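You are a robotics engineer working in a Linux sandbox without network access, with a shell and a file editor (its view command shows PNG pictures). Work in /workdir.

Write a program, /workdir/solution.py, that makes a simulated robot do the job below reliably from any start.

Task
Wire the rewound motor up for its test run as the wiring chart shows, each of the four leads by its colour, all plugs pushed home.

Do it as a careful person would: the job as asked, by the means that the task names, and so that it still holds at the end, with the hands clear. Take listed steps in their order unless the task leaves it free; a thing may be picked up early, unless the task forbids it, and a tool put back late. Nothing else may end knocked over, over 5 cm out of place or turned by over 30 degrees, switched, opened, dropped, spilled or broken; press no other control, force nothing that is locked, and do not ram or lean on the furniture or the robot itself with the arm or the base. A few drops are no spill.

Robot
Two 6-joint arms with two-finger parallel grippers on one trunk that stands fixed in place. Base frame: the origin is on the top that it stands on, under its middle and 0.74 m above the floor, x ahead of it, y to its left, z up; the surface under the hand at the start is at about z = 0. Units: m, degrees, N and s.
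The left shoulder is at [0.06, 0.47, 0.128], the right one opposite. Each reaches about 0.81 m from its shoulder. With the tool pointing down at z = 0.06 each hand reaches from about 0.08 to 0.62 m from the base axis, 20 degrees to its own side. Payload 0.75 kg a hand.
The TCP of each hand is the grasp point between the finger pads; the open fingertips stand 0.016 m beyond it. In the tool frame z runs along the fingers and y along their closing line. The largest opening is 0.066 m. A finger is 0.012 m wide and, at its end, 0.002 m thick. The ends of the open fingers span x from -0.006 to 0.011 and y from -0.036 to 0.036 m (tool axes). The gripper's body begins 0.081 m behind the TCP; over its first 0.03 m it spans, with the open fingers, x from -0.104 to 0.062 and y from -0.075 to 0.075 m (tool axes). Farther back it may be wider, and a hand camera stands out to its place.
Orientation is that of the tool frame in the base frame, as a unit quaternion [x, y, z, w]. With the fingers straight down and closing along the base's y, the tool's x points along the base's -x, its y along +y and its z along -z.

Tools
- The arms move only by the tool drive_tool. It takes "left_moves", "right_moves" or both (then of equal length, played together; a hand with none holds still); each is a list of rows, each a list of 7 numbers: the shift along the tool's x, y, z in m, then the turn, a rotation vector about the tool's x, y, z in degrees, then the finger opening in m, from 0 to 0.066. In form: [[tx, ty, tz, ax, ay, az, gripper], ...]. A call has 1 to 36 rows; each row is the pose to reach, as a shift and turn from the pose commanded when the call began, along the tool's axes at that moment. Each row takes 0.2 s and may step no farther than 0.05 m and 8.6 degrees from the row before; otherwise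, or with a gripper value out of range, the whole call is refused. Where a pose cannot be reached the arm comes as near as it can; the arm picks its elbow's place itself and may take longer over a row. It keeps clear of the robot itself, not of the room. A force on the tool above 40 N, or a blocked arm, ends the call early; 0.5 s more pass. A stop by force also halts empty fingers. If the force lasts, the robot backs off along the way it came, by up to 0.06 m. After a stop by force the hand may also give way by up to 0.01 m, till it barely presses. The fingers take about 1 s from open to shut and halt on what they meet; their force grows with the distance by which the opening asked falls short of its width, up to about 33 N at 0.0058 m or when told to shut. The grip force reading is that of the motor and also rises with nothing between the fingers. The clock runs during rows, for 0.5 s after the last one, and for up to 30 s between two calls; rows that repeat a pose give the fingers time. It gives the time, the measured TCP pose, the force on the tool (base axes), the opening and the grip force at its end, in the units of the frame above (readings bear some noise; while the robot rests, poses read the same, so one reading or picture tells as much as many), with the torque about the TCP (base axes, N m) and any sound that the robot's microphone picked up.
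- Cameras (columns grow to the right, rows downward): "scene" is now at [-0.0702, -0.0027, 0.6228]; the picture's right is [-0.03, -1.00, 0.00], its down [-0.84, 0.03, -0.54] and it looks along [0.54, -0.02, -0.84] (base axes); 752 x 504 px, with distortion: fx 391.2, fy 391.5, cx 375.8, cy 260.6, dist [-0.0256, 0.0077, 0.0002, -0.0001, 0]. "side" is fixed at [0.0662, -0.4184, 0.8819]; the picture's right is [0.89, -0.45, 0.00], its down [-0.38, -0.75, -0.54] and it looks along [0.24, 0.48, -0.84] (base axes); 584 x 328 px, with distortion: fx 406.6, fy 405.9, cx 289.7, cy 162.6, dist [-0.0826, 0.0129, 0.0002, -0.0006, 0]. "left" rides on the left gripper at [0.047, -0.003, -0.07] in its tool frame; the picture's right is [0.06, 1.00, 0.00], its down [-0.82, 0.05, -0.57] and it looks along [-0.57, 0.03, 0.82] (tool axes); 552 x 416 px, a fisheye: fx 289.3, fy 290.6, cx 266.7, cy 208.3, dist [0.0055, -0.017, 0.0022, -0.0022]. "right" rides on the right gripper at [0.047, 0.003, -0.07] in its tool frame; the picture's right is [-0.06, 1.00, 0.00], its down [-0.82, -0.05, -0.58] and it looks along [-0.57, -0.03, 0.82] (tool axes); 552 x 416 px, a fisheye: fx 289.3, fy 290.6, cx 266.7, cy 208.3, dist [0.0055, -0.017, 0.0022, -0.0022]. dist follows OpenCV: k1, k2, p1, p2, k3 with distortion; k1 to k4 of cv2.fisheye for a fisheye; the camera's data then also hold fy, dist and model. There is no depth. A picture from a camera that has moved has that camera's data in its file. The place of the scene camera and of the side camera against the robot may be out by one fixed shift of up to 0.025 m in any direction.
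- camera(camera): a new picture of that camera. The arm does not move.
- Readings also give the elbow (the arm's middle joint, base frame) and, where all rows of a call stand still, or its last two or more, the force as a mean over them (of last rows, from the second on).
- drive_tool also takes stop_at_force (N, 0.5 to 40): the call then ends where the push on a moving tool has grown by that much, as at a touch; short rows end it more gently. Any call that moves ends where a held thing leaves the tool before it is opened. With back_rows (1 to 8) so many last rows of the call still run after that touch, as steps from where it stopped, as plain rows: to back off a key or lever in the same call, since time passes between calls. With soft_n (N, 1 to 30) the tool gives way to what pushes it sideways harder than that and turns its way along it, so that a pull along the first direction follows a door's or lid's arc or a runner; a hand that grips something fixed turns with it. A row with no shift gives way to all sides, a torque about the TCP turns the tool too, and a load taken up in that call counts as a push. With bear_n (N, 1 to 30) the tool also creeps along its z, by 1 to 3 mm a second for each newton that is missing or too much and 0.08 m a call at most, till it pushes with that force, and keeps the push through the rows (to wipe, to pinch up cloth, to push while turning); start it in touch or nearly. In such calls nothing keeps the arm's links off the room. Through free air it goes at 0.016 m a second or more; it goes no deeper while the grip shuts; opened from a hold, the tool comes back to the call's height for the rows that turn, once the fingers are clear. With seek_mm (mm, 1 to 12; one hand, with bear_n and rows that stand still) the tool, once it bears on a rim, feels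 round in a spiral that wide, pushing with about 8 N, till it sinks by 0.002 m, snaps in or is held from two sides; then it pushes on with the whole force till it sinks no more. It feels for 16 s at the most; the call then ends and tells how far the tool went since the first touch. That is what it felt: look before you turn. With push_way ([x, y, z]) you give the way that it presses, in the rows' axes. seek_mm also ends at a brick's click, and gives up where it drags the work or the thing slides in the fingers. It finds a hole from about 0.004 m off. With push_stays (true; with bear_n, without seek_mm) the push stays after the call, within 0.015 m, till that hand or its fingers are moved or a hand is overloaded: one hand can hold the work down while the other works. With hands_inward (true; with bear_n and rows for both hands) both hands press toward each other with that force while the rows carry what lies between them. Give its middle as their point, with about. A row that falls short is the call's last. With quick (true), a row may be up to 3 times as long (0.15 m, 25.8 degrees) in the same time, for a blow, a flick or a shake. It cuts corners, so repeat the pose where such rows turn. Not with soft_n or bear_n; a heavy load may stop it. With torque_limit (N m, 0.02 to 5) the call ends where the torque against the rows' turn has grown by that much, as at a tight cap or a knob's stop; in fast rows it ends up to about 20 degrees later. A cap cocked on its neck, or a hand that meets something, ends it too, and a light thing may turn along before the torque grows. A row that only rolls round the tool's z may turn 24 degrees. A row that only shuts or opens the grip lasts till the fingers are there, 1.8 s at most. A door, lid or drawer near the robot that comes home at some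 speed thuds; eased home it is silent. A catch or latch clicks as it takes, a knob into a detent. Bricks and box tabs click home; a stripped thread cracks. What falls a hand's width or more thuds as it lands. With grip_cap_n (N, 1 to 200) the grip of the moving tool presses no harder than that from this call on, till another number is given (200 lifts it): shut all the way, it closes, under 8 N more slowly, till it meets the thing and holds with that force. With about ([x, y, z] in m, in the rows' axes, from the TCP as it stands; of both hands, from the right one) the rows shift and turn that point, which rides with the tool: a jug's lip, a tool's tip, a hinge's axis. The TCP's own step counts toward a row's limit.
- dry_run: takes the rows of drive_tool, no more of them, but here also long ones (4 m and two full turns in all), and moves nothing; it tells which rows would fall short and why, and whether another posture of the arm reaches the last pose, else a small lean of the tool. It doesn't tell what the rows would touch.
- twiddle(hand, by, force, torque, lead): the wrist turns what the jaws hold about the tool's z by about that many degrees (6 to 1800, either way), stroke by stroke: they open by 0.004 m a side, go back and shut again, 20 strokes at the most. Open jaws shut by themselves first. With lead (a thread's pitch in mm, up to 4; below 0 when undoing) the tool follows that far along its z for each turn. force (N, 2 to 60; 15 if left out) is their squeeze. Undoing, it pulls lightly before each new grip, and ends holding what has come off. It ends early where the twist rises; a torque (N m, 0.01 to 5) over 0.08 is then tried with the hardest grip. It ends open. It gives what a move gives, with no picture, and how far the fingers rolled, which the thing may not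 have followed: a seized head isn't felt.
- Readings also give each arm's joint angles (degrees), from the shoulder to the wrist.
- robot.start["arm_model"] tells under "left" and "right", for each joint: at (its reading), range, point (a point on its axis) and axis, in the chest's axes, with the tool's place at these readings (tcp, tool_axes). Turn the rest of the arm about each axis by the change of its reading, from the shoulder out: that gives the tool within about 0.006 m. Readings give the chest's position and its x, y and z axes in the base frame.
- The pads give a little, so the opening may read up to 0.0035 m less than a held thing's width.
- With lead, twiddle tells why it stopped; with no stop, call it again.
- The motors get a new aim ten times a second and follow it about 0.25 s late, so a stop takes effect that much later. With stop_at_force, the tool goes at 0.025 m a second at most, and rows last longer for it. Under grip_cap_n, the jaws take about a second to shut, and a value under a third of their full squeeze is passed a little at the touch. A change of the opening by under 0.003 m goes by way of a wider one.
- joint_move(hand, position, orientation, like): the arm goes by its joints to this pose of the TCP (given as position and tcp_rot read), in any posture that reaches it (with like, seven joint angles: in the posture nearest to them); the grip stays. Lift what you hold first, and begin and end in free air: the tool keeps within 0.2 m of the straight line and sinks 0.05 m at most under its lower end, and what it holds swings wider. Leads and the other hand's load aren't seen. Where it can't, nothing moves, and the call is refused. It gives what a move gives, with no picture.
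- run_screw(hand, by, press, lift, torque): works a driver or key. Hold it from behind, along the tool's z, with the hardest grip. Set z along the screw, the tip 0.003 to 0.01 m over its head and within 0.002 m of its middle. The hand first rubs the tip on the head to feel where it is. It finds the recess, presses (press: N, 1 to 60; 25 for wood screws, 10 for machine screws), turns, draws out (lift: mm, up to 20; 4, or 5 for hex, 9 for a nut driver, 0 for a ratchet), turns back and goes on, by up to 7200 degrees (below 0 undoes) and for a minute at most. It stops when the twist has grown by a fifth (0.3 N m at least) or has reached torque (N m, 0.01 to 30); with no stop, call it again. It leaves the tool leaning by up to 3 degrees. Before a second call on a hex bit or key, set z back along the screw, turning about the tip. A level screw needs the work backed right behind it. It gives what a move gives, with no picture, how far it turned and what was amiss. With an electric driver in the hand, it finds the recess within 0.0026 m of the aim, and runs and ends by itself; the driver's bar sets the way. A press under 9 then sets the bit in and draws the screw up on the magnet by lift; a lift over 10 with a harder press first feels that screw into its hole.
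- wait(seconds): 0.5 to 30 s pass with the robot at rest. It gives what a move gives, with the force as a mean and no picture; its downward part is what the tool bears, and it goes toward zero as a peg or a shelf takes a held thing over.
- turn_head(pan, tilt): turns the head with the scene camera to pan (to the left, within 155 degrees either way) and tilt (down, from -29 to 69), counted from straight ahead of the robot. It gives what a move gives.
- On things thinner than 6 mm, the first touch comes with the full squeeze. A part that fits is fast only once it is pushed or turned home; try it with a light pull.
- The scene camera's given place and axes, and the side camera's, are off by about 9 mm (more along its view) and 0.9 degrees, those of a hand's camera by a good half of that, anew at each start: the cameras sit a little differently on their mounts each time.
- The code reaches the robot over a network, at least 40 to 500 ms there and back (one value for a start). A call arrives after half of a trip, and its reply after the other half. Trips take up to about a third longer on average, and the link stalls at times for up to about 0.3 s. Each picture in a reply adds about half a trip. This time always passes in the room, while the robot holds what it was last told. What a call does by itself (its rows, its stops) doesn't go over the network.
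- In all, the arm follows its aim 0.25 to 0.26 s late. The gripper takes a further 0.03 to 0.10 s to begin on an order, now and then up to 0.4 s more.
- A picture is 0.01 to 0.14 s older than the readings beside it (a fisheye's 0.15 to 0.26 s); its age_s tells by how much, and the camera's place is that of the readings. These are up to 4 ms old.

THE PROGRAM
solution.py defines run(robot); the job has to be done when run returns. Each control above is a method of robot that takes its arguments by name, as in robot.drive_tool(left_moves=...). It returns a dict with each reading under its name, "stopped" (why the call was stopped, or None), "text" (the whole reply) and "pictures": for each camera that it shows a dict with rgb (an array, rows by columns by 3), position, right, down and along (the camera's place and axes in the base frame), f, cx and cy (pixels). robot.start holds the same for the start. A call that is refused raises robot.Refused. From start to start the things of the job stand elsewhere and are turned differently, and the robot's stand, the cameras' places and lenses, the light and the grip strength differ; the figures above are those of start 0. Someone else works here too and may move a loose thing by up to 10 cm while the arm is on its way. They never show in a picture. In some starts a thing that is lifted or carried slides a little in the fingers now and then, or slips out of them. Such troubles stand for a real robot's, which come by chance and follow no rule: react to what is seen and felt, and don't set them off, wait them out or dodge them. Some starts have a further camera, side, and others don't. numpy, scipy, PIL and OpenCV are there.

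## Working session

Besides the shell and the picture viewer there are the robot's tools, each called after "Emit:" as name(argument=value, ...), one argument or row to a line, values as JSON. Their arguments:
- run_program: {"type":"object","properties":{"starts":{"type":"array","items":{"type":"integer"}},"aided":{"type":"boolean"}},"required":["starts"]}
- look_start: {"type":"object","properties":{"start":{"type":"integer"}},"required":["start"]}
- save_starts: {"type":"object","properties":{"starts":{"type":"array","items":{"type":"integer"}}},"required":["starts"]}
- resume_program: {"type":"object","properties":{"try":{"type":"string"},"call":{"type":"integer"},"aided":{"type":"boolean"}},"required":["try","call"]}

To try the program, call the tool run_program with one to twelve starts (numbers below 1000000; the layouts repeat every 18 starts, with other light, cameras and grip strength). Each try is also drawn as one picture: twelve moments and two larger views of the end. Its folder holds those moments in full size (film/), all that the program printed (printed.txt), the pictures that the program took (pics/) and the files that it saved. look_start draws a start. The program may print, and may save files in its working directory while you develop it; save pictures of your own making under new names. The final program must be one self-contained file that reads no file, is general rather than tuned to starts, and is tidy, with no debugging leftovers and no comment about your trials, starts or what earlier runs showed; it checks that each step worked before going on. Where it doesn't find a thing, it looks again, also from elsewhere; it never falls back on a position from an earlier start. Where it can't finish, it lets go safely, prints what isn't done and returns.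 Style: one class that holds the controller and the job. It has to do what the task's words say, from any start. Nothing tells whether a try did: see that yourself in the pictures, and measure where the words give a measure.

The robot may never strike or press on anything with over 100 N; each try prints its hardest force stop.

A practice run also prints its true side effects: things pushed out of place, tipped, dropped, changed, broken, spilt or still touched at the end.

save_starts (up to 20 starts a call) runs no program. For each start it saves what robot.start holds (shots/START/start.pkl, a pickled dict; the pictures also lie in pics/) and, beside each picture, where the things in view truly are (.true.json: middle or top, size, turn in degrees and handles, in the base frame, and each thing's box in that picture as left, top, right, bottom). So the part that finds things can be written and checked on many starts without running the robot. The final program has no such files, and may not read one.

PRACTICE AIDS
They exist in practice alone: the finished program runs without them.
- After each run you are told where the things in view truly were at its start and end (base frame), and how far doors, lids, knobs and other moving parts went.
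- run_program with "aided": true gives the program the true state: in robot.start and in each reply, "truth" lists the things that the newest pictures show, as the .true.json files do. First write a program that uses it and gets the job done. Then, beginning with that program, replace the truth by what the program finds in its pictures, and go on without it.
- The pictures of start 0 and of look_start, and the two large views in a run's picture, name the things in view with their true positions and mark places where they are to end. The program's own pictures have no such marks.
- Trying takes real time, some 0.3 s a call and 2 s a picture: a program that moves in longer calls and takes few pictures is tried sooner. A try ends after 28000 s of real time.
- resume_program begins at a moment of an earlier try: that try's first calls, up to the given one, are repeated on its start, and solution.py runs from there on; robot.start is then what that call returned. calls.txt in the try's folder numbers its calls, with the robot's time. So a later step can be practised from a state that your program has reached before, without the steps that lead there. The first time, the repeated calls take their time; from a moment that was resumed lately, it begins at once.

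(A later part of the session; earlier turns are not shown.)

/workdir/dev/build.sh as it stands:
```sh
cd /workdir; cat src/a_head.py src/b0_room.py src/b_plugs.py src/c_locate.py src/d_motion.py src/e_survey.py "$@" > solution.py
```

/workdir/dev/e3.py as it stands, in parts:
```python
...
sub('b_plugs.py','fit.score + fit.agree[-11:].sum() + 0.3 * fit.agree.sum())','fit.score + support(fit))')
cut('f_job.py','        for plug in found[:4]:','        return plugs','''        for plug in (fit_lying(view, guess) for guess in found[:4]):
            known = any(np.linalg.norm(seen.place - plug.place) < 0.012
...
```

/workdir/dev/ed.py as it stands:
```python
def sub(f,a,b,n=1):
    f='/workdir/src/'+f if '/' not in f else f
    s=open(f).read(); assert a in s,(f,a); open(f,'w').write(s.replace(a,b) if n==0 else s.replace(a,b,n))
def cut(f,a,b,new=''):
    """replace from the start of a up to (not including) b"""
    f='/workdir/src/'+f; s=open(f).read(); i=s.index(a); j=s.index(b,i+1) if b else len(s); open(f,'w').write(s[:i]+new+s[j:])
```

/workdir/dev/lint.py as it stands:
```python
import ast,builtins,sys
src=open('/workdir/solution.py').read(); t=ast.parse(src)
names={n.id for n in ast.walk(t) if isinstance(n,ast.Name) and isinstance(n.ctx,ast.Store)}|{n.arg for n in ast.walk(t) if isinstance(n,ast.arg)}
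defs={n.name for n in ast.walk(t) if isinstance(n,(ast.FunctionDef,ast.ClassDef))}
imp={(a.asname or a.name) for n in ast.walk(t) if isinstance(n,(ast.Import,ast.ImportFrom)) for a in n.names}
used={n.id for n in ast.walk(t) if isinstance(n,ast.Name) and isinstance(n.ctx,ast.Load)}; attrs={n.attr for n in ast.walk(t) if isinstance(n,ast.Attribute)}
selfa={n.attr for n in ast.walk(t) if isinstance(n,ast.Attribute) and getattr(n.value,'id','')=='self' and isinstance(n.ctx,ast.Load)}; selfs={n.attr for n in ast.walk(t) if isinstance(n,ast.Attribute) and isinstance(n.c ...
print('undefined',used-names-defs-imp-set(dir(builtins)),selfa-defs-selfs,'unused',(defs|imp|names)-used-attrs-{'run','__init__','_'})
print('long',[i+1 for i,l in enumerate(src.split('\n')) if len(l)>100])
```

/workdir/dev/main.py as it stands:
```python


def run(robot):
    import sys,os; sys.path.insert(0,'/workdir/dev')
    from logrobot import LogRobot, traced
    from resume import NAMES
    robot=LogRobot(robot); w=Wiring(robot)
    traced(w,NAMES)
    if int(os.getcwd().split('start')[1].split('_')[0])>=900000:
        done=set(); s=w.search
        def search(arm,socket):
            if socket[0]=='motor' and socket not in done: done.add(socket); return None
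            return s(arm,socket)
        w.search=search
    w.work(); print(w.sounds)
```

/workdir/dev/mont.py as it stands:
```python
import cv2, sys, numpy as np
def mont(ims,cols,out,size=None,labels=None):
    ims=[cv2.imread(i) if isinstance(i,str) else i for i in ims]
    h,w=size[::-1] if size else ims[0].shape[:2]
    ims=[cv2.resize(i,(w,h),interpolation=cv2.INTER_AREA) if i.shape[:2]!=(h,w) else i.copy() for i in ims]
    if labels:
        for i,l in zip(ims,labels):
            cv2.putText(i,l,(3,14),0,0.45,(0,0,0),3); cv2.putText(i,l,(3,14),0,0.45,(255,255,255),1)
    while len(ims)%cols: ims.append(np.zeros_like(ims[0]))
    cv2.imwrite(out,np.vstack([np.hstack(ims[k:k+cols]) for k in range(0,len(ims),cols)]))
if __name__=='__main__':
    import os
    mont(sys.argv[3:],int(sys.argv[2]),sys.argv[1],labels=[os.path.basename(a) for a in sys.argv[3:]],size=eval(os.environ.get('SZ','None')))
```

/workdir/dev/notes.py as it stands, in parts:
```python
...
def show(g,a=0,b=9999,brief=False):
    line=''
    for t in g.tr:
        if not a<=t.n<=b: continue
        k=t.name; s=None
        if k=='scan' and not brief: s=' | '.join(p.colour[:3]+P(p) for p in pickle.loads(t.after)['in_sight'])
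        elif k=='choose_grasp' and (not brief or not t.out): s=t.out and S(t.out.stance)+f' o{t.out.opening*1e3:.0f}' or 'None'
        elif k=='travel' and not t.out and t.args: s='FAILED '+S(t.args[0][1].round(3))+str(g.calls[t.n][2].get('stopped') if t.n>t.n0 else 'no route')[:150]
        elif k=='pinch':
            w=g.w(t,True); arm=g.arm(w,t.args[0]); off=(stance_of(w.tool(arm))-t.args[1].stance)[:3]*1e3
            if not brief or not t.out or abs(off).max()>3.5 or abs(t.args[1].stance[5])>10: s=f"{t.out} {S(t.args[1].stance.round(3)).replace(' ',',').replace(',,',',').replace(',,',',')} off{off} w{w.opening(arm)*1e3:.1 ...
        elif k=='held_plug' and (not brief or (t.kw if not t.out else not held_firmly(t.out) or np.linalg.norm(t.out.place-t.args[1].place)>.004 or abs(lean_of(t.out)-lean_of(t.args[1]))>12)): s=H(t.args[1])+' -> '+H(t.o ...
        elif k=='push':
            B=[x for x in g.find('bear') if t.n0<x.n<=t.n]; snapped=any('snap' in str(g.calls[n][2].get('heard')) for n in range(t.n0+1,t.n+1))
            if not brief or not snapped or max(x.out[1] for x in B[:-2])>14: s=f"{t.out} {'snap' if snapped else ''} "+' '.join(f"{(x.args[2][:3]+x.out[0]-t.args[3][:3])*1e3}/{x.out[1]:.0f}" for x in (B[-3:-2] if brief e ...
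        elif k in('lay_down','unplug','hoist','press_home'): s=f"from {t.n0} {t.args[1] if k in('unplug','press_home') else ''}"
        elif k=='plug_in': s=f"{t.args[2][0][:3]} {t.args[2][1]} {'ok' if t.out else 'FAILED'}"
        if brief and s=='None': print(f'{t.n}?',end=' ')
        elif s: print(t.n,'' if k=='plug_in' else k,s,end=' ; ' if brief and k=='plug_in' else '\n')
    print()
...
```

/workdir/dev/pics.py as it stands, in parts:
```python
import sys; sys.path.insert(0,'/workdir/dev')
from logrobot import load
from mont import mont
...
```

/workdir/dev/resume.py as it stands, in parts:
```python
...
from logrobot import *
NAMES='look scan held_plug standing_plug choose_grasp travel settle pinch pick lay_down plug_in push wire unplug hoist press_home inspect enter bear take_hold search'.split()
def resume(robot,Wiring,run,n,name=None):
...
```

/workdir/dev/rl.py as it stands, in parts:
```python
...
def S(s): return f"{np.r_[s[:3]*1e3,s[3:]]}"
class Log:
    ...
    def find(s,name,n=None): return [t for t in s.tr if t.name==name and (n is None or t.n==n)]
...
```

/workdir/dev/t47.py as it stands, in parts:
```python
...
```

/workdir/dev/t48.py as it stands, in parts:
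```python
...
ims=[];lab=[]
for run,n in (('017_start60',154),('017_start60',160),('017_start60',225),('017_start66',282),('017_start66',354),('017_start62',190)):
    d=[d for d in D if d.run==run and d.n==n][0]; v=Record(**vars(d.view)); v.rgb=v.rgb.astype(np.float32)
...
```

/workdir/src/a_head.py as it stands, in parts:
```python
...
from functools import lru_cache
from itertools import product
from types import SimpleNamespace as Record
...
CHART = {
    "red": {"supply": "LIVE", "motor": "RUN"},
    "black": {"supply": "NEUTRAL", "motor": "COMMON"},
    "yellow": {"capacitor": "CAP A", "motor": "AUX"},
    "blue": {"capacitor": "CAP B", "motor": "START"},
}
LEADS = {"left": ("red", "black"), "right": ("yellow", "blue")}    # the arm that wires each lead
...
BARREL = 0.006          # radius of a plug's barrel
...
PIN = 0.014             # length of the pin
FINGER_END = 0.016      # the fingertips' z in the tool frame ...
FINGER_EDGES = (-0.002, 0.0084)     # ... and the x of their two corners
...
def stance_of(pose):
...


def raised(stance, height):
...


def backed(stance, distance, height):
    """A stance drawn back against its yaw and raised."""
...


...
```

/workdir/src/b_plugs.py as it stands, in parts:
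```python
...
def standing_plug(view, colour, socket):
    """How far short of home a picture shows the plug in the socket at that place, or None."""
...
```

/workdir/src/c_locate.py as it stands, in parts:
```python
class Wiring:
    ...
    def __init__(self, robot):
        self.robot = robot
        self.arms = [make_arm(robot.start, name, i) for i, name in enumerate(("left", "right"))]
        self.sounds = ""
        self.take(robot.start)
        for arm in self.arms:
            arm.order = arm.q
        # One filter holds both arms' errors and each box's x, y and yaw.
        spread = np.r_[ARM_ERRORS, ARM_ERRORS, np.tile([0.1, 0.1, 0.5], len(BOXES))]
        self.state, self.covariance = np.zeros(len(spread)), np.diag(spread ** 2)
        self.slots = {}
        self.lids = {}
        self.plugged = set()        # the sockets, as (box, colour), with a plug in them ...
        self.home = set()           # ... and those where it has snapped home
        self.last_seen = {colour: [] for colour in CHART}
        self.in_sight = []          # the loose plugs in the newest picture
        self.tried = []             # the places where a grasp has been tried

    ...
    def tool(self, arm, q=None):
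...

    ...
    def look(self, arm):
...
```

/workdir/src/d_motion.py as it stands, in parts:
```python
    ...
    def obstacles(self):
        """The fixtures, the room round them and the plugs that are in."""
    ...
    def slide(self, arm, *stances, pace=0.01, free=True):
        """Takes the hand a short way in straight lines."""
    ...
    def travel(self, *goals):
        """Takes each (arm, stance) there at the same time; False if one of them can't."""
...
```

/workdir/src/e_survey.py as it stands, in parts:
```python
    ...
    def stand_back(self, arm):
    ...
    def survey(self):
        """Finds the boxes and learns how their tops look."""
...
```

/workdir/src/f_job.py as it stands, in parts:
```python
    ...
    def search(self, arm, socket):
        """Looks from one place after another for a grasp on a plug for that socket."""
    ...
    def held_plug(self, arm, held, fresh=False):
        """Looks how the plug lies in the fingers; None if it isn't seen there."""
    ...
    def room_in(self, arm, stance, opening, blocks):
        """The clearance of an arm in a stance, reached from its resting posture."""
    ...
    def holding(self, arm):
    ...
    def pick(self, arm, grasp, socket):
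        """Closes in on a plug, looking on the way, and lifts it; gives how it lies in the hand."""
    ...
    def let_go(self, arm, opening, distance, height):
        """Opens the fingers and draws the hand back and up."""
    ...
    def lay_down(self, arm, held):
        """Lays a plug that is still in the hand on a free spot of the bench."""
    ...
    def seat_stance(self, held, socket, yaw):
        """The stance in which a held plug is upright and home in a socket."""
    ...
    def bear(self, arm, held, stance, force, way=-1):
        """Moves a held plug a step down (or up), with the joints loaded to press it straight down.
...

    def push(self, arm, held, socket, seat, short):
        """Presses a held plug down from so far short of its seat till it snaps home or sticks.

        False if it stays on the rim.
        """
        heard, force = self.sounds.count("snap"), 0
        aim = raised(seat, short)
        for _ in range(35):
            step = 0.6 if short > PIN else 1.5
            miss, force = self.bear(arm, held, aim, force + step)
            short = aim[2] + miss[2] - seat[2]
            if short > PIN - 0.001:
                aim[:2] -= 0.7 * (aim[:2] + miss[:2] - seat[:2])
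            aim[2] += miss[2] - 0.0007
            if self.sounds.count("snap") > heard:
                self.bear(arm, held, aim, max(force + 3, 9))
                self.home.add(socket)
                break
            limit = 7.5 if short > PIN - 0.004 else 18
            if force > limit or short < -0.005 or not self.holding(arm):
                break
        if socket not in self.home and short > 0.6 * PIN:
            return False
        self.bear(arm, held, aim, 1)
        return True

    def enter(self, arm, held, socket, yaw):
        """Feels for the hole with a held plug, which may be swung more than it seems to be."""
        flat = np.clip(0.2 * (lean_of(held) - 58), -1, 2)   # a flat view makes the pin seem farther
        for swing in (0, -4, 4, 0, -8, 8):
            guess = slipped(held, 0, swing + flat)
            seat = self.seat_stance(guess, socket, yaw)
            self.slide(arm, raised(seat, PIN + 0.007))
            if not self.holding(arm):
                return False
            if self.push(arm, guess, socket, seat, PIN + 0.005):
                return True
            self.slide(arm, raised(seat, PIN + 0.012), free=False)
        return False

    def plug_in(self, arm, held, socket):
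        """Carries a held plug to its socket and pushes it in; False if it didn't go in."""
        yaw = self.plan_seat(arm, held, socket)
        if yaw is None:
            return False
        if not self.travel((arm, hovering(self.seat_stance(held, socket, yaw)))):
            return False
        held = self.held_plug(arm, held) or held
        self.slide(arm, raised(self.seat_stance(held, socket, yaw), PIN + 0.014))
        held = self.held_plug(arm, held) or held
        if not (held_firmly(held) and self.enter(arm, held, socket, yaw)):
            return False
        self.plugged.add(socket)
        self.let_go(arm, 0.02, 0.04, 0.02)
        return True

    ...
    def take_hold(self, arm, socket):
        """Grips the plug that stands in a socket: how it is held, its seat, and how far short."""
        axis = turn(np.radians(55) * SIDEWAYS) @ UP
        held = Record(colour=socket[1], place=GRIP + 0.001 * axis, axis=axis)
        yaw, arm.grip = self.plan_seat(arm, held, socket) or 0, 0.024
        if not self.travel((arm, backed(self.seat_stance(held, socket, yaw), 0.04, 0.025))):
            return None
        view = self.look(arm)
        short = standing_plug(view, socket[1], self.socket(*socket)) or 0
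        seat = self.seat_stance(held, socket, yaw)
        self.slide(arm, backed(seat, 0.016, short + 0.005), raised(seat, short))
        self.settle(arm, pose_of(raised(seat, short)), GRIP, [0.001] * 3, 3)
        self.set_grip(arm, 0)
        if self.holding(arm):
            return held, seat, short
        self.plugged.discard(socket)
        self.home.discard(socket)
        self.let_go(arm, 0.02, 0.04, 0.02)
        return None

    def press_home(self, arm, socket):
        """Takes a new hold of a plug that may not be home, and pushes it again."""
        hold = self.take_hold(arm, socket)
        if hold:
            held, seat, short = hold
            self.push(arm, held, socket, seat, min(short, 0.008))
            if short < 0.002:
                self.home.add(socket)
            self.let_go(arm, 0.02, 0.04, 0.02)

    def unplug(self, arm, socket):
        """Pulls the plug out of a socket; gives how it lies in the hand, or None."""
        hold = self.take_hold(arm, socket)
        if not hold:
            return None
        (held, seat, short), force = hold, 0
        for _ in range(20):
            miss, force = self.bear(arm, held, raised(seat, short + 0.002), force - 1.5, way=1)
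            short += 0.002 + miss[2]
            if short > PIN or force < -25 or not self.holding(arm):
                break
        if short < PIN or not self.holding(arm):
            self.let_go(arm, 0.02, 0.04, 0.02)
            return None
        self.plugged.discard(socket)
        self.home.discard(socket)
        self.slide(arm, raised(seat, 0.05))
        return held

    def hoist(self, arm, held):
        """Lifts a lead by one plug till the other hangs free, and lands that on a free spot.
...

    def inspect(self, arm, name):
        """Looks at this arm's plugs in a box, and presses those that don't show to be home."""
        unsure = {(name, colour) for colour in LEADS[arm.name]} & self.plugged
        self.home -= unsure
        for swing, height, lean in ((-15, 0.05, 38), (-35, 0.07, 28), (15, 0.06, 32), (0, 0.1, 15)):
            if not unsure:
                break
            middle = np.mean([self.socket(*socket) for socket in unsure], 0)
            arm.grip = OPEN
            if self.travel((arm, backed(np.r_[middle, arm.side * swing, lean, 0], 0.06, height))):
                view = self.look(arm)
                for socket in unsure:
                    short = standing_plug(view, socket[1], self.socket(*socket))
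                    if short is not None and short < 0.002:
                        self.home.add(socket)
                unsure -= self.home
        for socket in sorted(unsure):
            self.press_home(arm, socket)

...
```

View /workdir/v/a.png

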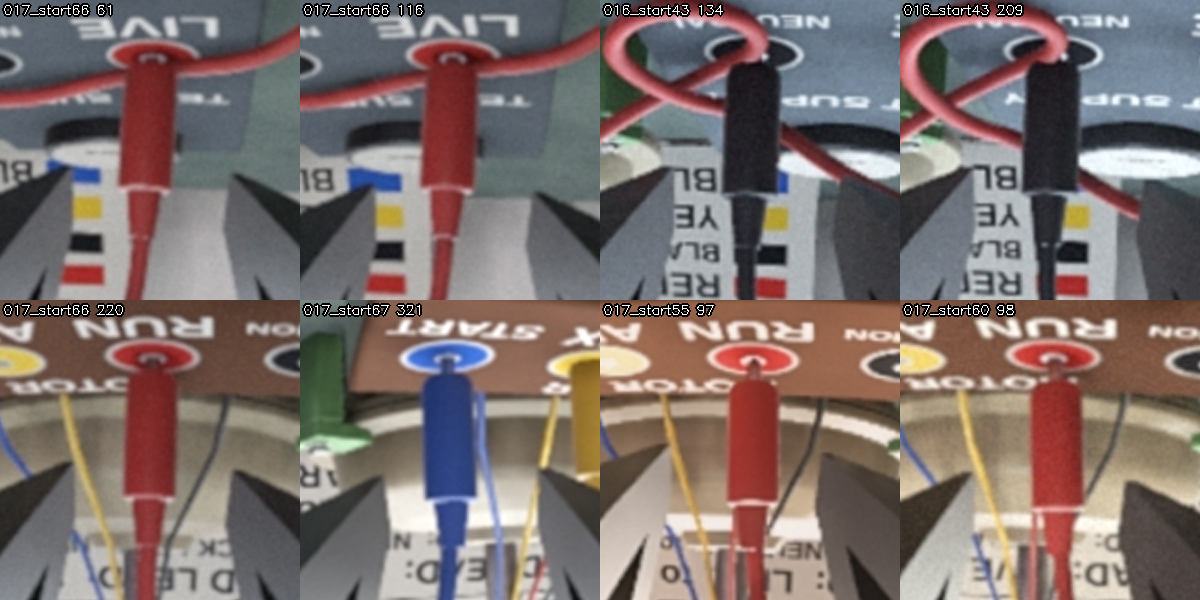

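```bash
cd /workdir/dev && cat > e4.py <<'E'
from ed import *
cut('f_job.py','    def push(self','    def enter','''    def push(self, arm, held, seat, short):
        """Presses a held plug down from so far short of its seat till it snaps home or sticks.

        False if it hasn't got well into the hole.
        """
        snaps, force = self.sounds.count("snap"), 0
        aim = raised(seat, short)
        for _ in range(35):
            miss, force = self.bear(arm, held, aim, force + (0.6 if short > PIN else 1.5))
            short = aim[2] + miss[2] - seat[2]
            if short > PIN - 0.001:
                aim[:2] -= 0.7 * (aim[:2] + miss[:2] - seat[:2])
            aim[2] += miss[2] - 0.0007
            if self.sounds.count("snap") > snaps:
                self.bear(arm, held, aim, max(force + 3, 9))
                short = 0
                break
            limit = 7.5 if short > PIN - 0.004 else 18
            if force > limit or short < -0.005 or not self.holding(arm):
                break
        if short > 0.6 * PIN:
            return False
        self.bear(arm, held, aim, 1)
        return True

''')
sub('f_job.py','self.push(arm, guess, socket, seat','self.push(arm, guess, seat')
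sub('f_job.py','''        held = self.held_plug(arm, held) or held
        self.slide(arm, raised(self.seat''','''        return self.insert(arm, self.held_plug(arm, held) or held, socket, yaw)

    def insert(self, arm, held, socket, yaw):
        """Takes a last look from just above the socket, pushes the plug in and lets it go."""
        self.slide(arm, raised(self.seat''')
sub('f_job.py','''        self.plugged.discard(socket)
        self.home.discard(socket)
''','''        self.plugged.discard(socket)
''',0)
cut('f_job.py','    def press_home','    def unplug','''    def press_home(self, arm, socket):
        """Takes a new hold of a plug that may not be home, and pushes it again."""
        hold = self.take_hold(arm, socket)
        if hold:
            held, seat, short = hold
            self.push(arm, held, seat, min(short, 0.008))
            self.let_go(arm, 0.02, 0.04, 0.02)

''')
cut('f_job.py','    def inspect',None,'''    def reseat(self, arm, socket, sweep):
        """Takes a plug out, sweeps its pin over the socket between two offsets, and puts it back."""
        held = self.unplug(arm, socket)
        if held:
            yaw = stance_of(self.tool(arm))[3]
            seat = self.seat_stance(held, socket, yaw)
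            self.slide(arm, backed(seat, sweep[0], 0.08),
                       *[backed(seat, offset, PIN + 0.002) for offset in sweep], pace=0.005)
            if not self.insert(arm, held, socket, yaw):
                self.lay_down(arm, held)

    def shortfall(self, arm, socket):
        """How far short of home the plug in a socket shows to be; None if no view tells."""
        found = []
        for swing, height, lean in ((-15, 0.05, 42), (-35, 0.07, 28), (10, 0.06, 32), (0, 0.1, 15)):
            arm.grip = 0.03
            stance = np.r_[self.socket(*socket), arm.side * swing, lean, 0]
            if self.travel((arm, backed(stance, 0.05, height))):
                view = self.look(arm)
                short = standing_plug(view, socket[1], self.socket(*socket))
                found += [] if short is None else [short]
            if len(found) == 2 or min(found, default=1) < HOME:
                break
        return min(found, default=None)

    def secure(self, arm, socket):
        """Makes sure that the plug in a socket is home; False if it isn't in the end.

        One that stands short is pressed again. If that doesn't help, a cable may be caught under
        it, so it is taken out and put back, sweeping to the front or to the back.
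        """
        for sweep in (None, (-0.008, 0.028), None, (0.015, -0.01), None):
            if socket not in self.plugged:
                return False
            short = self.shortfall(arm, socket)
            if short is None and sweep or short is not None and short < HOME:
                return True
            if sweep:
                self.reseat(arm, socket, sweep)
            else:
                self.press_home(arm, socket)
        return False

    # ---------------------------------------------------------------------------------- the job

    def wire(self, arm, colour):
        """Gets both plugs of a lead into their sockets."""
        sockets = [(box, colour) for box in CHART[colour]]
        self.tried = []
        for _ in range(10):
            free = [socket for socket in sockets if socket not in self.plugged]
            if not free:
                return
            socket = free[0]
            grasp = self.search(arm, socket)
            if grasp:
                held = self.pick(arm, grasp, socket)
            elif len(free) == 1:
                held, socket = self.unplug(arm, sockets[socket == sockets[0]]), sockets[0]
                held = held and self.hoist(arm, held)
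            else:
                return
            if held and not self.plug_in(arm, held, socket):
                self.lay_down(arm, held)
            self.secure(arm, socket)

    def inspect(self):
        """Goes over all plugs; gives the sockets in which they are home."""
        home = set()
        for arm in reversed(self.arms):
            home |= {socket for socket in sorted(self.plugged)
                     if socket[1] in LEADS[arm.name] and self.secure(arm, socket)}
            self.stand_back(arm)
        return home

    def work(self):
        """Wires all leads and inspects them, going over the job again while anything is amiss."""
        home = set()
        for _ in range(4 if self.survey() else 0):
            for arm, other in (self.arms, reversed(self.arms)):
                self.stand_back(other)
                for colour in LEADS[arm.name]:
                    self.wire(arm, colour)
            pops = self.sounds.count("pop")
            home = self.inspect()
            if len(home) == 2 * len(CHART) and self.sounds.count("pop") == pops:
                print("All four leads are wired as the chart shows, and all plugs are home.")
                return
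        for arm in self.arms:
            self.stand_back(arm)
        for colour, sockets in CHART.items():
            for box, name in sockets.items():
                if (box, colour) not in home:
                    print(f"Not done: the {colour} lead is not home in {name} on the {box}.")
''')
sub('c_locate.py','''        self.plugged = set()        # the sockets, as (box, colour), with a plug in them ...
        self.home = set()           # ... and those where it has snapped home
''','''        self.plugged = set()        # the sockets, as (box, colour), with a plug in them
''')
sub('a_head.py','''FINGER_END =''','''HOME = 0.0016           # a plug that seems to stand less than this above its seat is home
FINGER_END =''')
sub('/workdir/dev/resume.py','take_hold search','take_hold search secure shortfall reseat insert')
E
python3 e4.py && cat > main_res.py <<'E'


def run(robot):
    import sys,os; sys.path.insert(0,'/workdir/dev')
    from resume import resume
    s=int(os.getcwd().split('start')[1].split('_')[0])
    r,n={64:('017_start64',191),66:('017_start66',59),43:('016_start43',132)}[s]
    w,args,tr=resume(robot,Wiring,r,n,'press_home')
    print(w.secure(*args),w.sounds)
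E
sed -i "s/x.args\[2\]\[:3\]+x.out\[0\]-t.args\[3\]\[:3\]/x.args[2][:3]+x.out[0]-t.args[-2][:3]/; s/elif k in('lay_down','unplug','hoist','press_home')/elif k=='shortfall' and (t.out is None or t.out>.001 or t.n-t.n0>3): s=f'{t.args[1]} {t.out and round(t.out*1e3,1)} calls {t.n-t.n0}'\n        elif k in('lay_down','unplug','hoist','press_home','reseat')/" notes.py
python3 - <<'E'
from rl import *
for r in ('017_start64','017_start66','016_start43'): print([(t.n0,t.args[1]) for t in Log(r).find('press_home')])
E
cd .. && sh dev/build.sh src/f_job.py dev/main_res.py && python3 dev/lint.py
```

```text
[(191, ('supply', 'black')), (425, ('supply', 'black'))]
[(59, ('supply', 'red')), (218, ('motor', 'red'))]
[(132, ('supply', 'black'))]
undefined set() set() unused {'work', 'tr', 'tip'}
long [591, 601, 637, 1035, 1057, 1123, 1484]
```

Emit:
resume_program(
  try="017_start66",
  call=59,
  aided=true,
)

```text
start 66: the program ran to its end; ended at 168 s after 60 calls; force stops 0; side effects: none; picture: runs/018_start66/film.png
truly, at the start (base frame, m): red test lead middle [0.348, 0.335, 0.003]; red test plug middle [0.24, 0.308, 0.006], turned -54.0 degrees; red test plug middle [0.265, 0.274, 0.006], turned -54.0 degrees; black test lead middle [0.409, 0.401, 0.003]; black test plug middle [0.302, 0.415, 0.006], turned -86.0 degrees; black test plug middle [0.305, 0.373, 0.006], turned -86.0 degrees; yellow test lead middle [0.273, -0.313, 0.003]; yellow test plug middle [0.17, -0.281, 0.006], turned -96.0 degrees; yellow test plug middle [0.165, -0.322, 0.006], turned -96.0 degrees; blue test lead middle [0.384, -0.271, 0.003]; blue test plug middle [0.288, -0.221, 0.006], turned -106.0 degrees; blue test plug middle [0.276, -0.261, 0.006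], turned -106.0 degrees; wiring chart middle [0.604, -0.042, 0.133], turned -92.0 degrees
truly, at the end (base frame, m): red test lead middle [0.278, 0.163, 0.07]; red test plug middle [0.285, 0.211, 0.052], turned -95.0 degrees; red test plug middle [0.25, 0.27, 0.017], turned -98.0 degrees; black test lead middle [0.409, 0.401, 0.003]; black test plug middle [0.302, 0.415, 0.006], turned -86.0 degrees; black test plug middle [0.305, 0.373, 0.006], turned -86.0 degrees; yellow test lead middle [0.273, -0.313, 0.003]; yellow test plug middle [0.17, -0.281, 0.006], turned -96.0 degrees; yellow test plug middle [0.165, -0.322, 0.006], turned -96.0 degrees; blue test lead middle [0.384, -0.271, 0.003]; blue test plug middle [0.288, -0.221, 0.006], turned -106.0 degrees; blue test plug middle [0.276, -0.261, 0.006], turned -106.0 degrees; wiring chart middle [0.604, -0.042, 0.133], turned -92.0 degrees; black shaft collar middle [0.315, 0.65, 0.01], turned -90.0 degrees; insulator peg board middle [0.23, 0.658, 0.012], turned -90.0 degrees
True snappopsnap
```

Emit:
resume_program(
  try="016_start43",
  call=132,
  aided=true,
)

```text
start 43: the program ran to its end; ended at 274 s after 66 calls; force stops 0; side effects: none; picture: runs/019_start43/film.png
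truly, at the start (base frame, m): red test lead middle [0.224, 0.237, 0.004]; red test plug middle [0.156, 0.228, 0.006], turned -118.0 degrees; red test plug middle [0.136, 0.191, 0.006], turned -118.0 degrees; black test lead middle [0.314, 0.31, 0.003]; black test plug middle [0.208, 0.288, 0.006], turned -67.0 degrees; black test plug middle [0.225, 0.249, 0.006], turned -67.0 degrees; yellow test lead middle [0.438, -0.281, 0.003]; yellow test plug middle [0.341, -0.331, 0.006], turned -52.0 degrees; yellow test plug middle [0.367, -0.364, 0.006], turned -52.0 degrees; blue test lead middle [0.382, -0.225, 0.003]; blue test plug middle [0.286, -0.227, 0.006], turned -56.0 degrees; blue test plug middle [0.309, -0.262, 0.006], turned -56.0 degrees; wiring chart middle [0.613, -0.027, 0.133], turned -90.0 degrees
truly, at the end (base frame, m): red test lead middle [0.268, 0.146, 0.07]; red test plug middle [0.285, 0.211, 0.052], turned -95.0 degrees; red test plug middle [0.272, 0.048, 0.052], turned -79.0 degrees; black test lead middle [0.337, 0.223, 0.063]; black test plug middle [0.285, 0.169, 0.052], turned -88.0 degrees; black test plug middle [0.234, 0.24, 0.007], turned 30.0 degrees; yellow test lead middle [0.438, -0.281, 0.003]; yellow test plug middle [0.341, -0.331, 0.006], turned -52.0 degrees; yellow test plug middle [0.367, -0.364, 0.006], turned -52.0 degrees; blue test lead middle [0.382, -0.225, 0.003]; blue test plug middle [0.286, -0.227, 0.006], turned -56.0 degrees; blue test plug middle [0.309, -0.262, 0.006], turned -56.0 degrees; slot insulator middle [0.231, 0.556, 0.028], turned 0.0 degrees; slot insulator middle [0.231, 0.59, 0.028], turned 0.0 degrees; knurled lock nut middle [0.315, 0.58, 0.007], turned -90.0 degrees; wiring chart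 middle [0.613, -0.027, 0.133], turned -90.0 degrees
True snapsnapsnap
```

Emit:
resume_program(
  try="017_start64",
  call=191,
  aided=true,
)

```text
start 64: the program ran to its end; ended at 434 s after 151 calls; force stops 0; side effects: none; picture: runs/020_start64/film.png
truly, at the start (base frame, m): red test lead middle [0.362, 0.214, 0.003]; red test plug middle [0.262, 0.236, 0.006], turned -103.0 degrees; red test plug middle [0.253, 0.196, 0.006], turned -103.0 degrees; black test lead middle [0.276, 0.281, 0.003]; black test plug middle [0.181, 0.333, 0.006], turned -108.0 degrees; black test plug middle [0.168, 0.293, 0.006], turned -108.0 degrees; yellow test lead middle [0.363, -0.439, 0.003]; yellow test plug middle [0.264, -0.393, 0.006], turned -104.0 degrees; yellow test plug middle [0.254, -0.434, 0.006], turned -104.0 degrees; blue test lead middle [0.465, -0.326, 0.003]; blue test plug middle [0.368, -0.278, 0.006], turned -105.0 degrees; blue test plug middle [0.357, -0.319, 0.006], turned -105.0 degrees; wiring chart middle [0.619, -0.02, 0.133], turned -90.0 degrees
truly, at the end (base frame, m): red test lead middle [0.292, 0.116, 0.069]; red test plug middle [0.285, 0.161, 0.052], turned -87.0 degrees; red test plug middle [0.272, -0.002, 0.052], turned -28.0 degrees; black test lead middle [0.339, 0.175, 0.049]; black test plug middle [0.242, 0.26, 0.006], turned -123.0 degrees; black test plug middle [0.285, 0.119, 0.055], turned -110.0 degrees; yellow test lead middle [0.363, -0.439, 0.003]; yellow test plug middle [0.264, -0.393, 0.006], turned -104.0 degrees; yellow test plug middle [0.254, -0.434, 0.006], turned -104.0 degrees; blue test lead middle [0.465, -0.326, 0.003]; blue test plug middle [0.368, -0.278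, 0.006], turned -105.0 degrees; blue test plug middle [0.357, -0.319, 0.006], turned -105.0 degrees; wiring chart middle [0.619, -0.02, 0.133], turned -90.0 degrees; knurled lock nut middle [0.315, 0.53, 0.007], turned -90.0 degrees
False snappopsnapsnap
```

```bash
cd /workdir/dev && python3 notes.py 020_start64 -b | cut -c1-150; python3 t47.py 020_start64 supply black 1 151 | sed 's/[0-9]*  f[-0-9]* z[0-9.]* |//g'; cd ..; SZ="(414,312)" python3 dev/pics.py v/a.png 4 020_start64 $(python3 -c "
import sys; sys.path.insert(0,'dev')
from rl import *
print(*[n for n,c in enumerate(Log('020_start64').calls) if c[0]=='camera'][3:11])")
```

```text
# 020_start64
4 shortfall ('supply', 'black') 3.0 calls 4
20 push True  [0.4 0.  1.6]/17
22 press_home from 4 ('supply', 'black')
26 shortfall ('supply', 'black') 3.0 calls 4
36 unplug from 26 ('supply', 'black')
60 push True  [0.6 0.3 1. ]/17
62 reseat from 26 
66 shortfall ('supply', 'black') 3.6 calls 4
83 push True  [-0.  -0.1  2.1]/18
85 press_home from 66 ('supply', 'black')
89 shortfall ('supply', 'black') 3.6 calls 4
101 unplug from 89 ('supply', 'black')
125 push True  [ 1.3 -0.2  1.3]/16
127 reseat from 89 
131 shortfall ('supply', 'black') 3.0 calls 4
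149 push True  [ 0.2 -0.2  1.2]/17
151 press_home from 131 ('supply', 'black')

2 true [-0. -0. 15.] tilt 1 |4 true [-0. -0. 15.] tilt 1 |6 true [-0. -0. 15.] tilt 1 |24 true [-0. -0. 15.] tilt 1 |26 true [-0. -0. 15.] tilt 1 |28 true [-0. -0. 15.] tilt 1 |40 true [-0. -3. 43.] tilt 1 |64 true [ 1. -0. 15.] tilt 1 |66 true [ 1. -0. 15.] tilt 1 |68 true [ 1. -0. 15.] tilt 1 |87 true [ 1. -0. 15.] tilt 1 |89 true [ 1. -0. 15.] tilt 1 |91 true [ 1. -0. 15.] tilt 1 |105 true [-0. -0. 39.] tilt 2 |129 true [-0. -0. 15.] tilt 1 |131 true [-0. -0. 15.] tilt 1 |133 true [-0. -0. 15.] tilt 1 |
```

View /workdir/v/a.png

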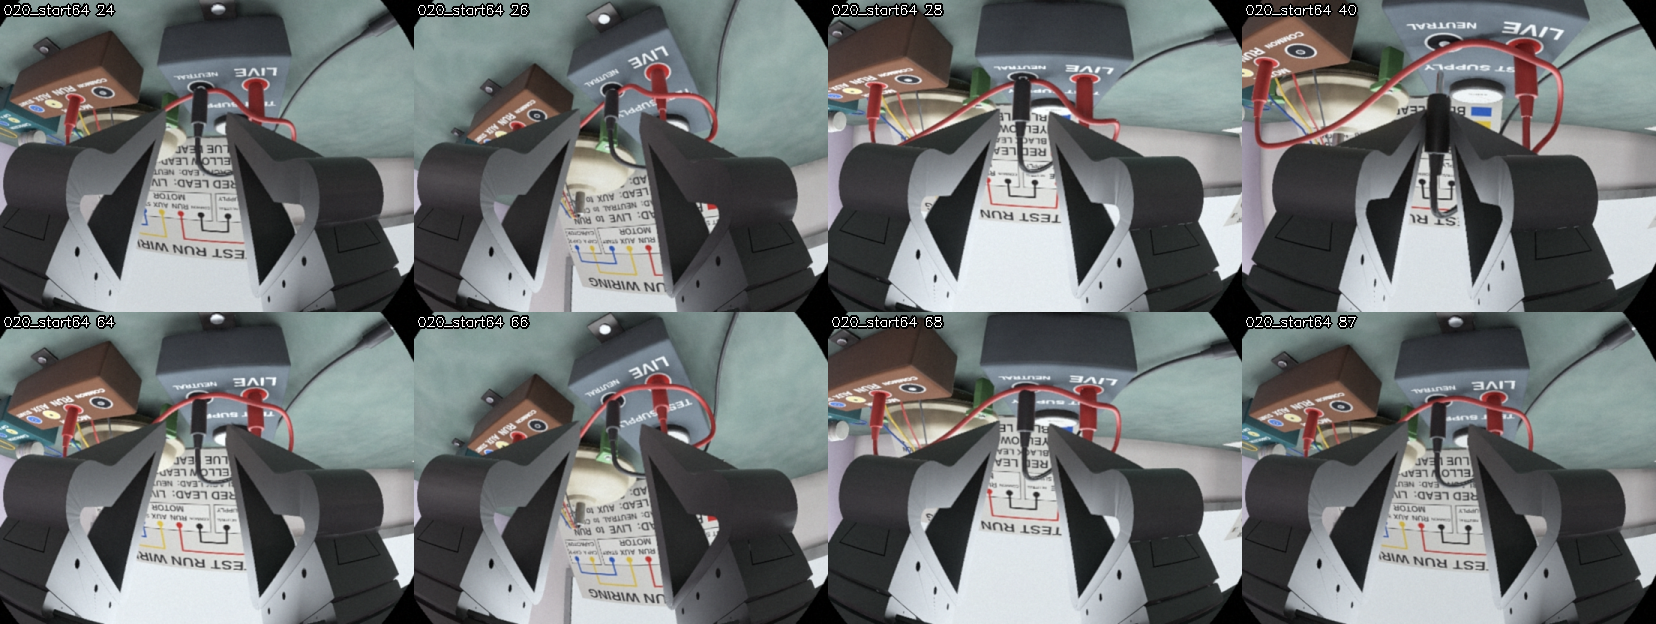

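```bash
cd /workdir/dev && cat > e5.py <<'E'
from ed import *
cut('f_job.py','    def reseat','    def shortfall','''    def reseat(self, arm, socket):
        """Takes a plug out, rakes the socket clear to the front with its pin, and puts it back."""
        held = self.unplug(arm, socket)
        if not held:
            return
        yaw = stance_of(self.tool(arm))[3]
        low = raised(self.seat_stance(held, socket, yaw), PIN + 0.0015)
        rake = [backed(low, distance, -drop) - [0, 0, 0, 0, hook, 0]
                for distance, drop, hook in ((0.03, 0, 10), (0.055, 0.003, 20), (0.08, 0.012, 28))]
        rake = takewhile(lambda stance: self.room_in(arm, stance, 0.012, self.obstacles()) > 0, rake)
        self.slide(arm, backed(low, -0.009, 0.06), backed(low, -0.009, 0), *rake, pace=0.005)
        if not self.insert(arm, held, socket, yaw):
            self.lay_down(arm, held)

''')
cut('f_job.py','        One that stands short','    # -----','''        One that stands short is pressed again. If that doesn't help, a cable may be caught under
        it, so it is put in afresh. One that is hidden counts as home once it has been pressed.
        """
        for pressed in (False, True, False, True, False):
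            if socket not in self.plugged:
                return False
            short = self.shortfall(arm, socket)
            if pressed if short is None else short < HOME:
                return True
            if pressed:
                self.reseat(arm, socket)
            else:
                self.press_home(arm, socket)
        return False

''')
sub('a_head.py','import product','import product, takewhile')
E
python3 e5.py; cd .. && sh dev/build.sh src/f_job.py dev/main_res.py && python3 dev/lint.py
```

```text
undefined set() set() unused {'tip', 'tr', 'work'}
long [591, 601, 637, 1035, 1057, 1123, 1492]
```

Emit:
resume_program(
  try="017_start64",
  call=191,
  aided=true,
)

```text
start 64: the program ran to its end; ended at 424 s after 142 calls; force stops 0; side effects: none; picture: runs/021_start64/film.png
truly, at the start (base frame, m): red test lead middle [0.362, 0.214, 0.003]; red test plug middle [0.262, 0.236, 0.006], turned -103.0 degrees; red test plug middle [0.253, 0.196, 0.006], turned -103.0 degrees; black test lead middle [0.276, 0.281, 0.003]; black test plug middle [0.181, 0.333, 0.006], turned -108.0 degrees; black test plug middle [0.168, 0.293, 0.006], turned -108.0 degrees; yellow test lead middle [0.363, -0.439, 0.003]; yellow test plug middle [0.264, -0.393, 0.006], turned -104.0 degrees; yellow test plug middle [0.254, -0.434, 0.006], turned -104.0 degrees; blue test lead middle [0.465, -0.326, 0.003]; blue test plug middle [0.368, -0.278, 0.006], turned -105.0 degrees; blue test plug middle [0.357, -0.319, 0.006], turned -105.0 degrees; wiring chart middle [0.619, -0.02, 0.133], turned -90.0 degrees
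truly, at the end (base frame, m): red test lead middle [0.266, 0.108, 0.062]; red test plug middle [0.285, 0.161, 0.052], turned -86.0 degrees; red test plug middle [0.272, -0.002, 0.052], turned -28.0 degrees; black test lead middle [0.352, 0.167, 0.051]; black test plug middle [0.269, 0.259, 0.006], turned -124.0 degrees; black test plug middle [0.285, 0.119, 0.052], turned -108.0 degrees; yellow test lead middle [0.363, -0.439, 0.003]; yellow test plug middle [0.264, -0.393, 0.006], turned -104.0 degrees; yellow test plug middle [0.254, -0.434, 0.006], turned -104.0 degrees; blue test lead middle [0.465, -0.326, 0.003]; blue test plug middle [0.368, -0.278, 0.006], turned -105.0 degrees; blue test plug middle [0.357, -0.319, 0.006], turned -105.0 degrees; slot insulator middle [0.231, 0.506, 0.028], turned 0.0 degrees; wiring chart middle [0.619, -0.02, 0.133], turned -90.0 degrees; slot insulator middle [0.231, 0.54, 0.028], turned 0.0 degrees; knurled lock nut middle [0.315, 0.53, 0.007], turned -90.0 degrees
True snappopsnapsnapsnap
```

Emit:
resume_program(
  try="017_start66",
  call=59,
  aided=true,
)

```text
start 66: the program ran to its end; ended at 172 s after 60 calls; force stops 0; side effects: none; picture: runs/022_start66/film.png
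truly, at the start (base frame, m): red test lead middle [0.348, 0.335, 0.003]; red test plug middle [0.24, 0.308, 0.006], turned -54.0 degrees; red test plug middle [0.265, 0.274, 0.006], turned -54.0 degrees; black test lead middle [0.409, 0.401, 0.003]; black test plug middle [0.302, 0.415, 0.006], turned -86.0 degrees; black test plug middle [0.305, 0.373, 0.006], turned -86.0 degrees; yellow test lead middle [0.273, -0.313, 0.003]; yellow test plug middle [0.17, -0.281, 0.006], turned -96.0 degrees; yellow test plug middle [0.165, -0.322, 0.006], turned -96.0 degrees; blue test lead middle [0.384, -0.271, 0.003]; blue test plug middle [0.288, -0.221, 0.006], turned -106.0 degrees; blue test plug middle [0.276, -0.261, 0.006], turned -106.0 degrees; wiring chart middle [0.604, -0.042, 0.133], turned -92.0 degrees
truly, at the end (base frame, m): red test lead middle [0.268, 0.16, 0.07]; red test plug middle [0.285, 0.211, 0.052], turned -97.0 degrees; red test plug middle [0.25, 0.268, 0.013], turned -109.0 degrees; black test lead middle [0.409, 0.401, 0.003]; black test plug middle [0.302, 0.415, 0.006], turned -86.0 degrees; black test plug middle [0.305, 0.373, 0.006], turned -86.0 degrees; yellow test lead middle [0.273, -0.313, 0.003]; yellow test plug middle [0.17, -0.281, 0.006], turned -96.0 degrees; yellow test plug middle [0.165, -0.322, 0.006], turned -96.0 degrees; blue test lead middle [0.384, -0.271, 0.003]; blue test plug middle [0.288, -0.221, 0.006], turned -106.0 degrees; blue test plug middle [0.276, -0.261, 0.006], turned -106.0 degrees; slot insulator middle [0.231, 0.556, 0.028], turned 0.0 degrees; slot insulator middle [0.231, 0.59, 0.028], turned 0.0 degrees; knurled lock nut middle [0.315, 0.58, 0.007], turned -90.0 degrees; slot insulator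 middle [0.231, 0.624, 0.028], turned 0.0 degrees
True snappopsnap
```

```bash
cd /workdir/dev && python3 notes.py 021_start64 -b | cut -c1-150; python3 - <<'E'
from rl import *
g=Log('021_start64'); N=[n for n,c in enumerate(g.calls) if c[0]=='camera']; print(N)
for t in g.find('insert'):
    w=g.w(t); print(S(stance_of(w.tool(w.arms[0]))))
pick=[t.n for t in g.find('held_plug')]; pick=sorted(pick+[N[N.index(n)+k] for n in pick for k in (1,3)][:4]); 
os.system(f'cd ..; SZ="(480,362)" python3 dev/pics.py v/a.png 3 021_start64 '+' '.join(map(str,pick)))
E
```

```text
# 021_start64
4 shortfall ('supply', 'black') 3.0 calls 4
22 push True  [0.6 0.3 1.4]/17
24 press_home from 4 ('supply', 'black')
28 shortfall ('supply', 'black') 3.0 calls 4
40 unplug from 28 ('supply', 'black')
54 push False  [ 0.8 -0.8 13. ]/5
75 push True  [1.8 0.1 5.1]/18
77 reseat from 28 
81 shortfall ('supply', 'black') 6.6 calls 4
100 push True  [ 0.2 -0.3  2. ]/17
102 press_home from 81 ('supply', 'black')
106 shortfall ('supply', 'black') 3.0 calls 4
118 unplug from 106 ('supply', 'black')
140 reseat from 106 

[2, 4, 6, 26, 28, 30, 44, 79, 81, 83, 104, 106, 108, 122, 142]
[209.4 128.8  58.8  -7.1  27.2  -0.4]
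[209.6 129.5  60.2  -7.5  27.3  -0.2]Traceback (most recent call last):
  File "<stdin>", line 5, in <module>
IndexError: list index out of range
```

View /workdir/v/a.png

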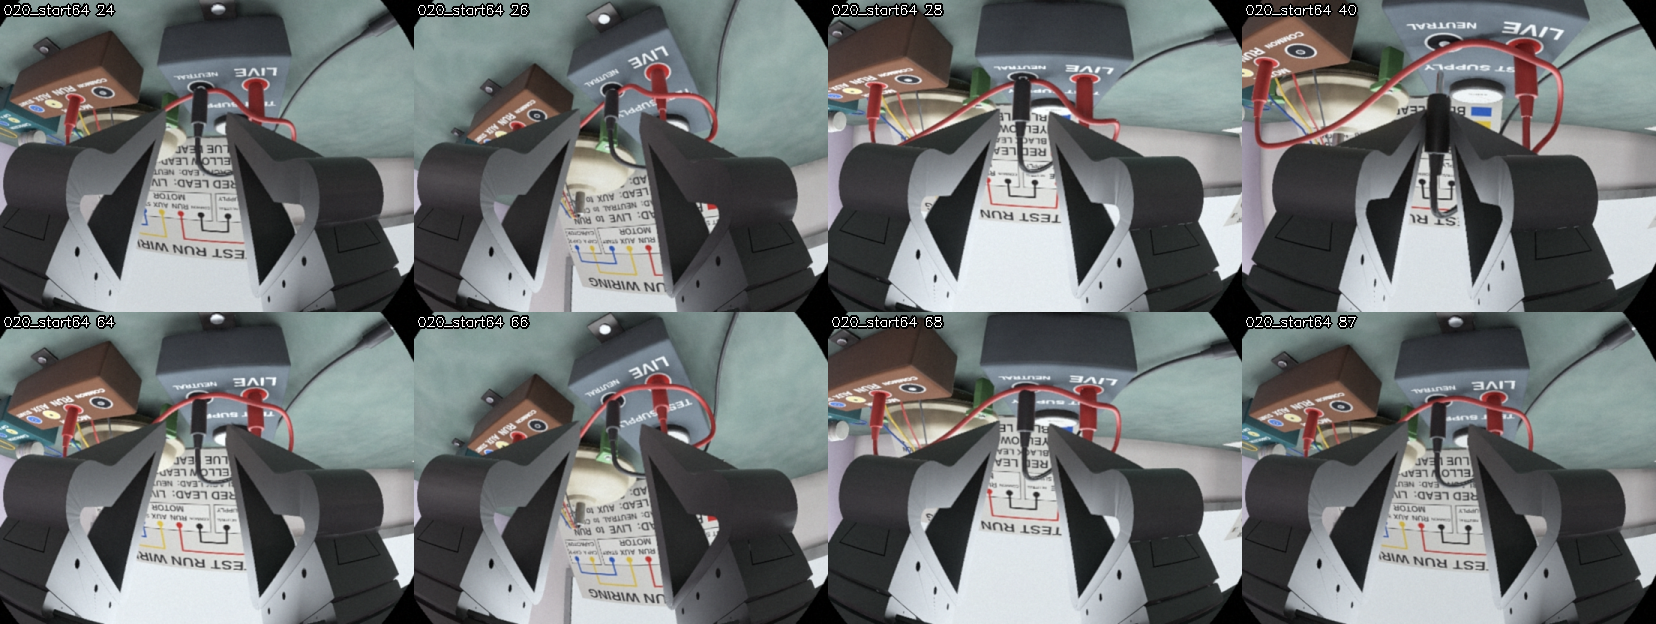

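```bash
cd /workdir; SZ="(414,312)" python3 dev/pics.py v/a.png 4 021_start64 44 83 122 142
```

```text
(no output)
```

View /workdir/v/a.png

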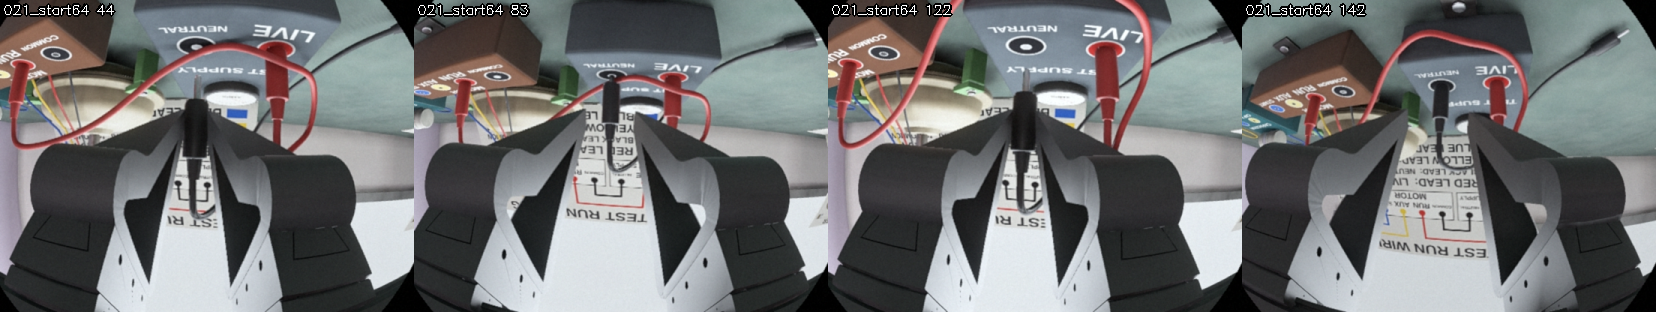

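```bash
cd /workdir/dev && cat > e6.py <<'E'
from ed import *
cut('f_job.py','        yaw = stance_of(self.tool(arm))[3]\n        low','        if not self.insert(arm, held, socket, yaw):\n            self.lay','''        yaw, blocks = stance_of(self.tool(arm))[3], self.obstacles()
        low = raised(self.seat_stance(held, socket, yaw), PIN + 0.001)
        rake = [backed(low, distance, -drop) - [0, 0, 0, 0, hook, 0] for distance, drop, hook in (
            (-0.009, 0, -12), (0.03, 0, 10), (0.055, 0.003, 20), (0.08, 0.012, 28))]
        while len(rake) > 2 and self.room_in(arm, rake[-1], 2 * BARREL, blocks) < 0:
            rake.pop()
        self.slide(arm, raised(rake[0], 0.06), *rake, raised(rake[-1], 0.05), raised(low, 0.04),
                   pace=0.006)
''')
sub('a_head.py','import product, takewhile','import product')
E
python3 e6.py; cd .. && sh dev/build.sh src/f_job.py dev/main_res.py && python3 dev/lint.py
```

```text
undefined set() set() unused {'tip', 'tr', 'work'}
long [591, 601, 637, 1035, 1057, 1123]
```

Emit:
resume_program(
  try="017_start64",
  call=191,
  aided=true,
)

```text
start 64: the program ran to its end; ended at 331 s after 59 calls; force stops 0; side effects: none; picture: runs/023_start64/film.png
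truly, at the start (base frame, m): red test lead middle [0.362, 0.214, 0.003]; red test plug middle [0.262, 0.236, 0.006], turned -103.0 degrees; red test plug middle [0.253, 0.196, 0.006], turned -103.0 degrees; black test lead middle [0.276, 0.281, 0.003]; black test plug middle [0.181, 0.333, 0.006], turned -108.0 degrees; black test plug middle [0.168, 0.293, 0.006], turned -108.0 degrees; yellow test lead middle [0.363, -0.439, 0.003]; yellow test plug middle [0.264, -0.393, 0.006], turned -104.0 degrees; yellow test plug middle [0.254, -0.434, 0.006], turned -104.0 degrees; blue test lead middle [0.465, -0.326, 0.003]; blue test plug middle [0.368, -0.278, 0.006], turned -105.0 degrees; blue test plug middle [0.357, -0.319, 0.006], turned -105.0 degrees; wiring chart middle [0.619, -0.02, 0.133], turned -90.0 degrees
truly, at the end (base frame, m): red test lead middle [0.268, 0.112, 0.064]; red test plug middle [0.285, 0.161, 0.052], turned -87.0 degrees; red test plug middle [0.272, -0.002, 0.052], turned -28.0 degrees; black test lead middle [0.336, 0.178, 0.048]; black test plug middle [0.238, 0.265, 0.006], turned -126.0 degrees; black test plug middle [0.285, 0.119, 0.052], turned -105.0 degrees; yellow test lead middle [0.363, -0.439, 0.003]; yellow test plug middle [0.264, -0.393, 0.006], turned -104.0 degrees; yellow test plug middle [0.254, -0.434, 0.006], turned -104.0 degrees; blue test lead middle [0.465, -0.326, 0.003]; blue test plug middle [0.368, -0.278, 0.006], turned -105.0 degrees; blue test plug middle [0.357, -0.319, 0.006], turned -105.0 degrees; slot insulator middle [0.231, 0.506, 0.028], turned 0.0 degrees; wiring chart middle [0.619, -0.02, 0.133], turned -90.0 degrees; slot insulator middle [0.231, 0.54, 0.028], turned 0.0 degrees;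 knurled lock nut middle [0.315, 0.53, 0.007], turned -90.0 degrees
True snappopsnapsnapsnap
```

```bash
cd /workdir && sh dev/build.sh src/f_job.py dev/main.py && python3 dev/lint.py; df -h /workdir | tail -1; du -sh runs
```

```text
undefined set() set() unused {'tip'}
long [591, 601, 637, 1035, 1057, 1123]
/dev/vda        252G  8.1G   74G  10% /
4.7G	runs
```

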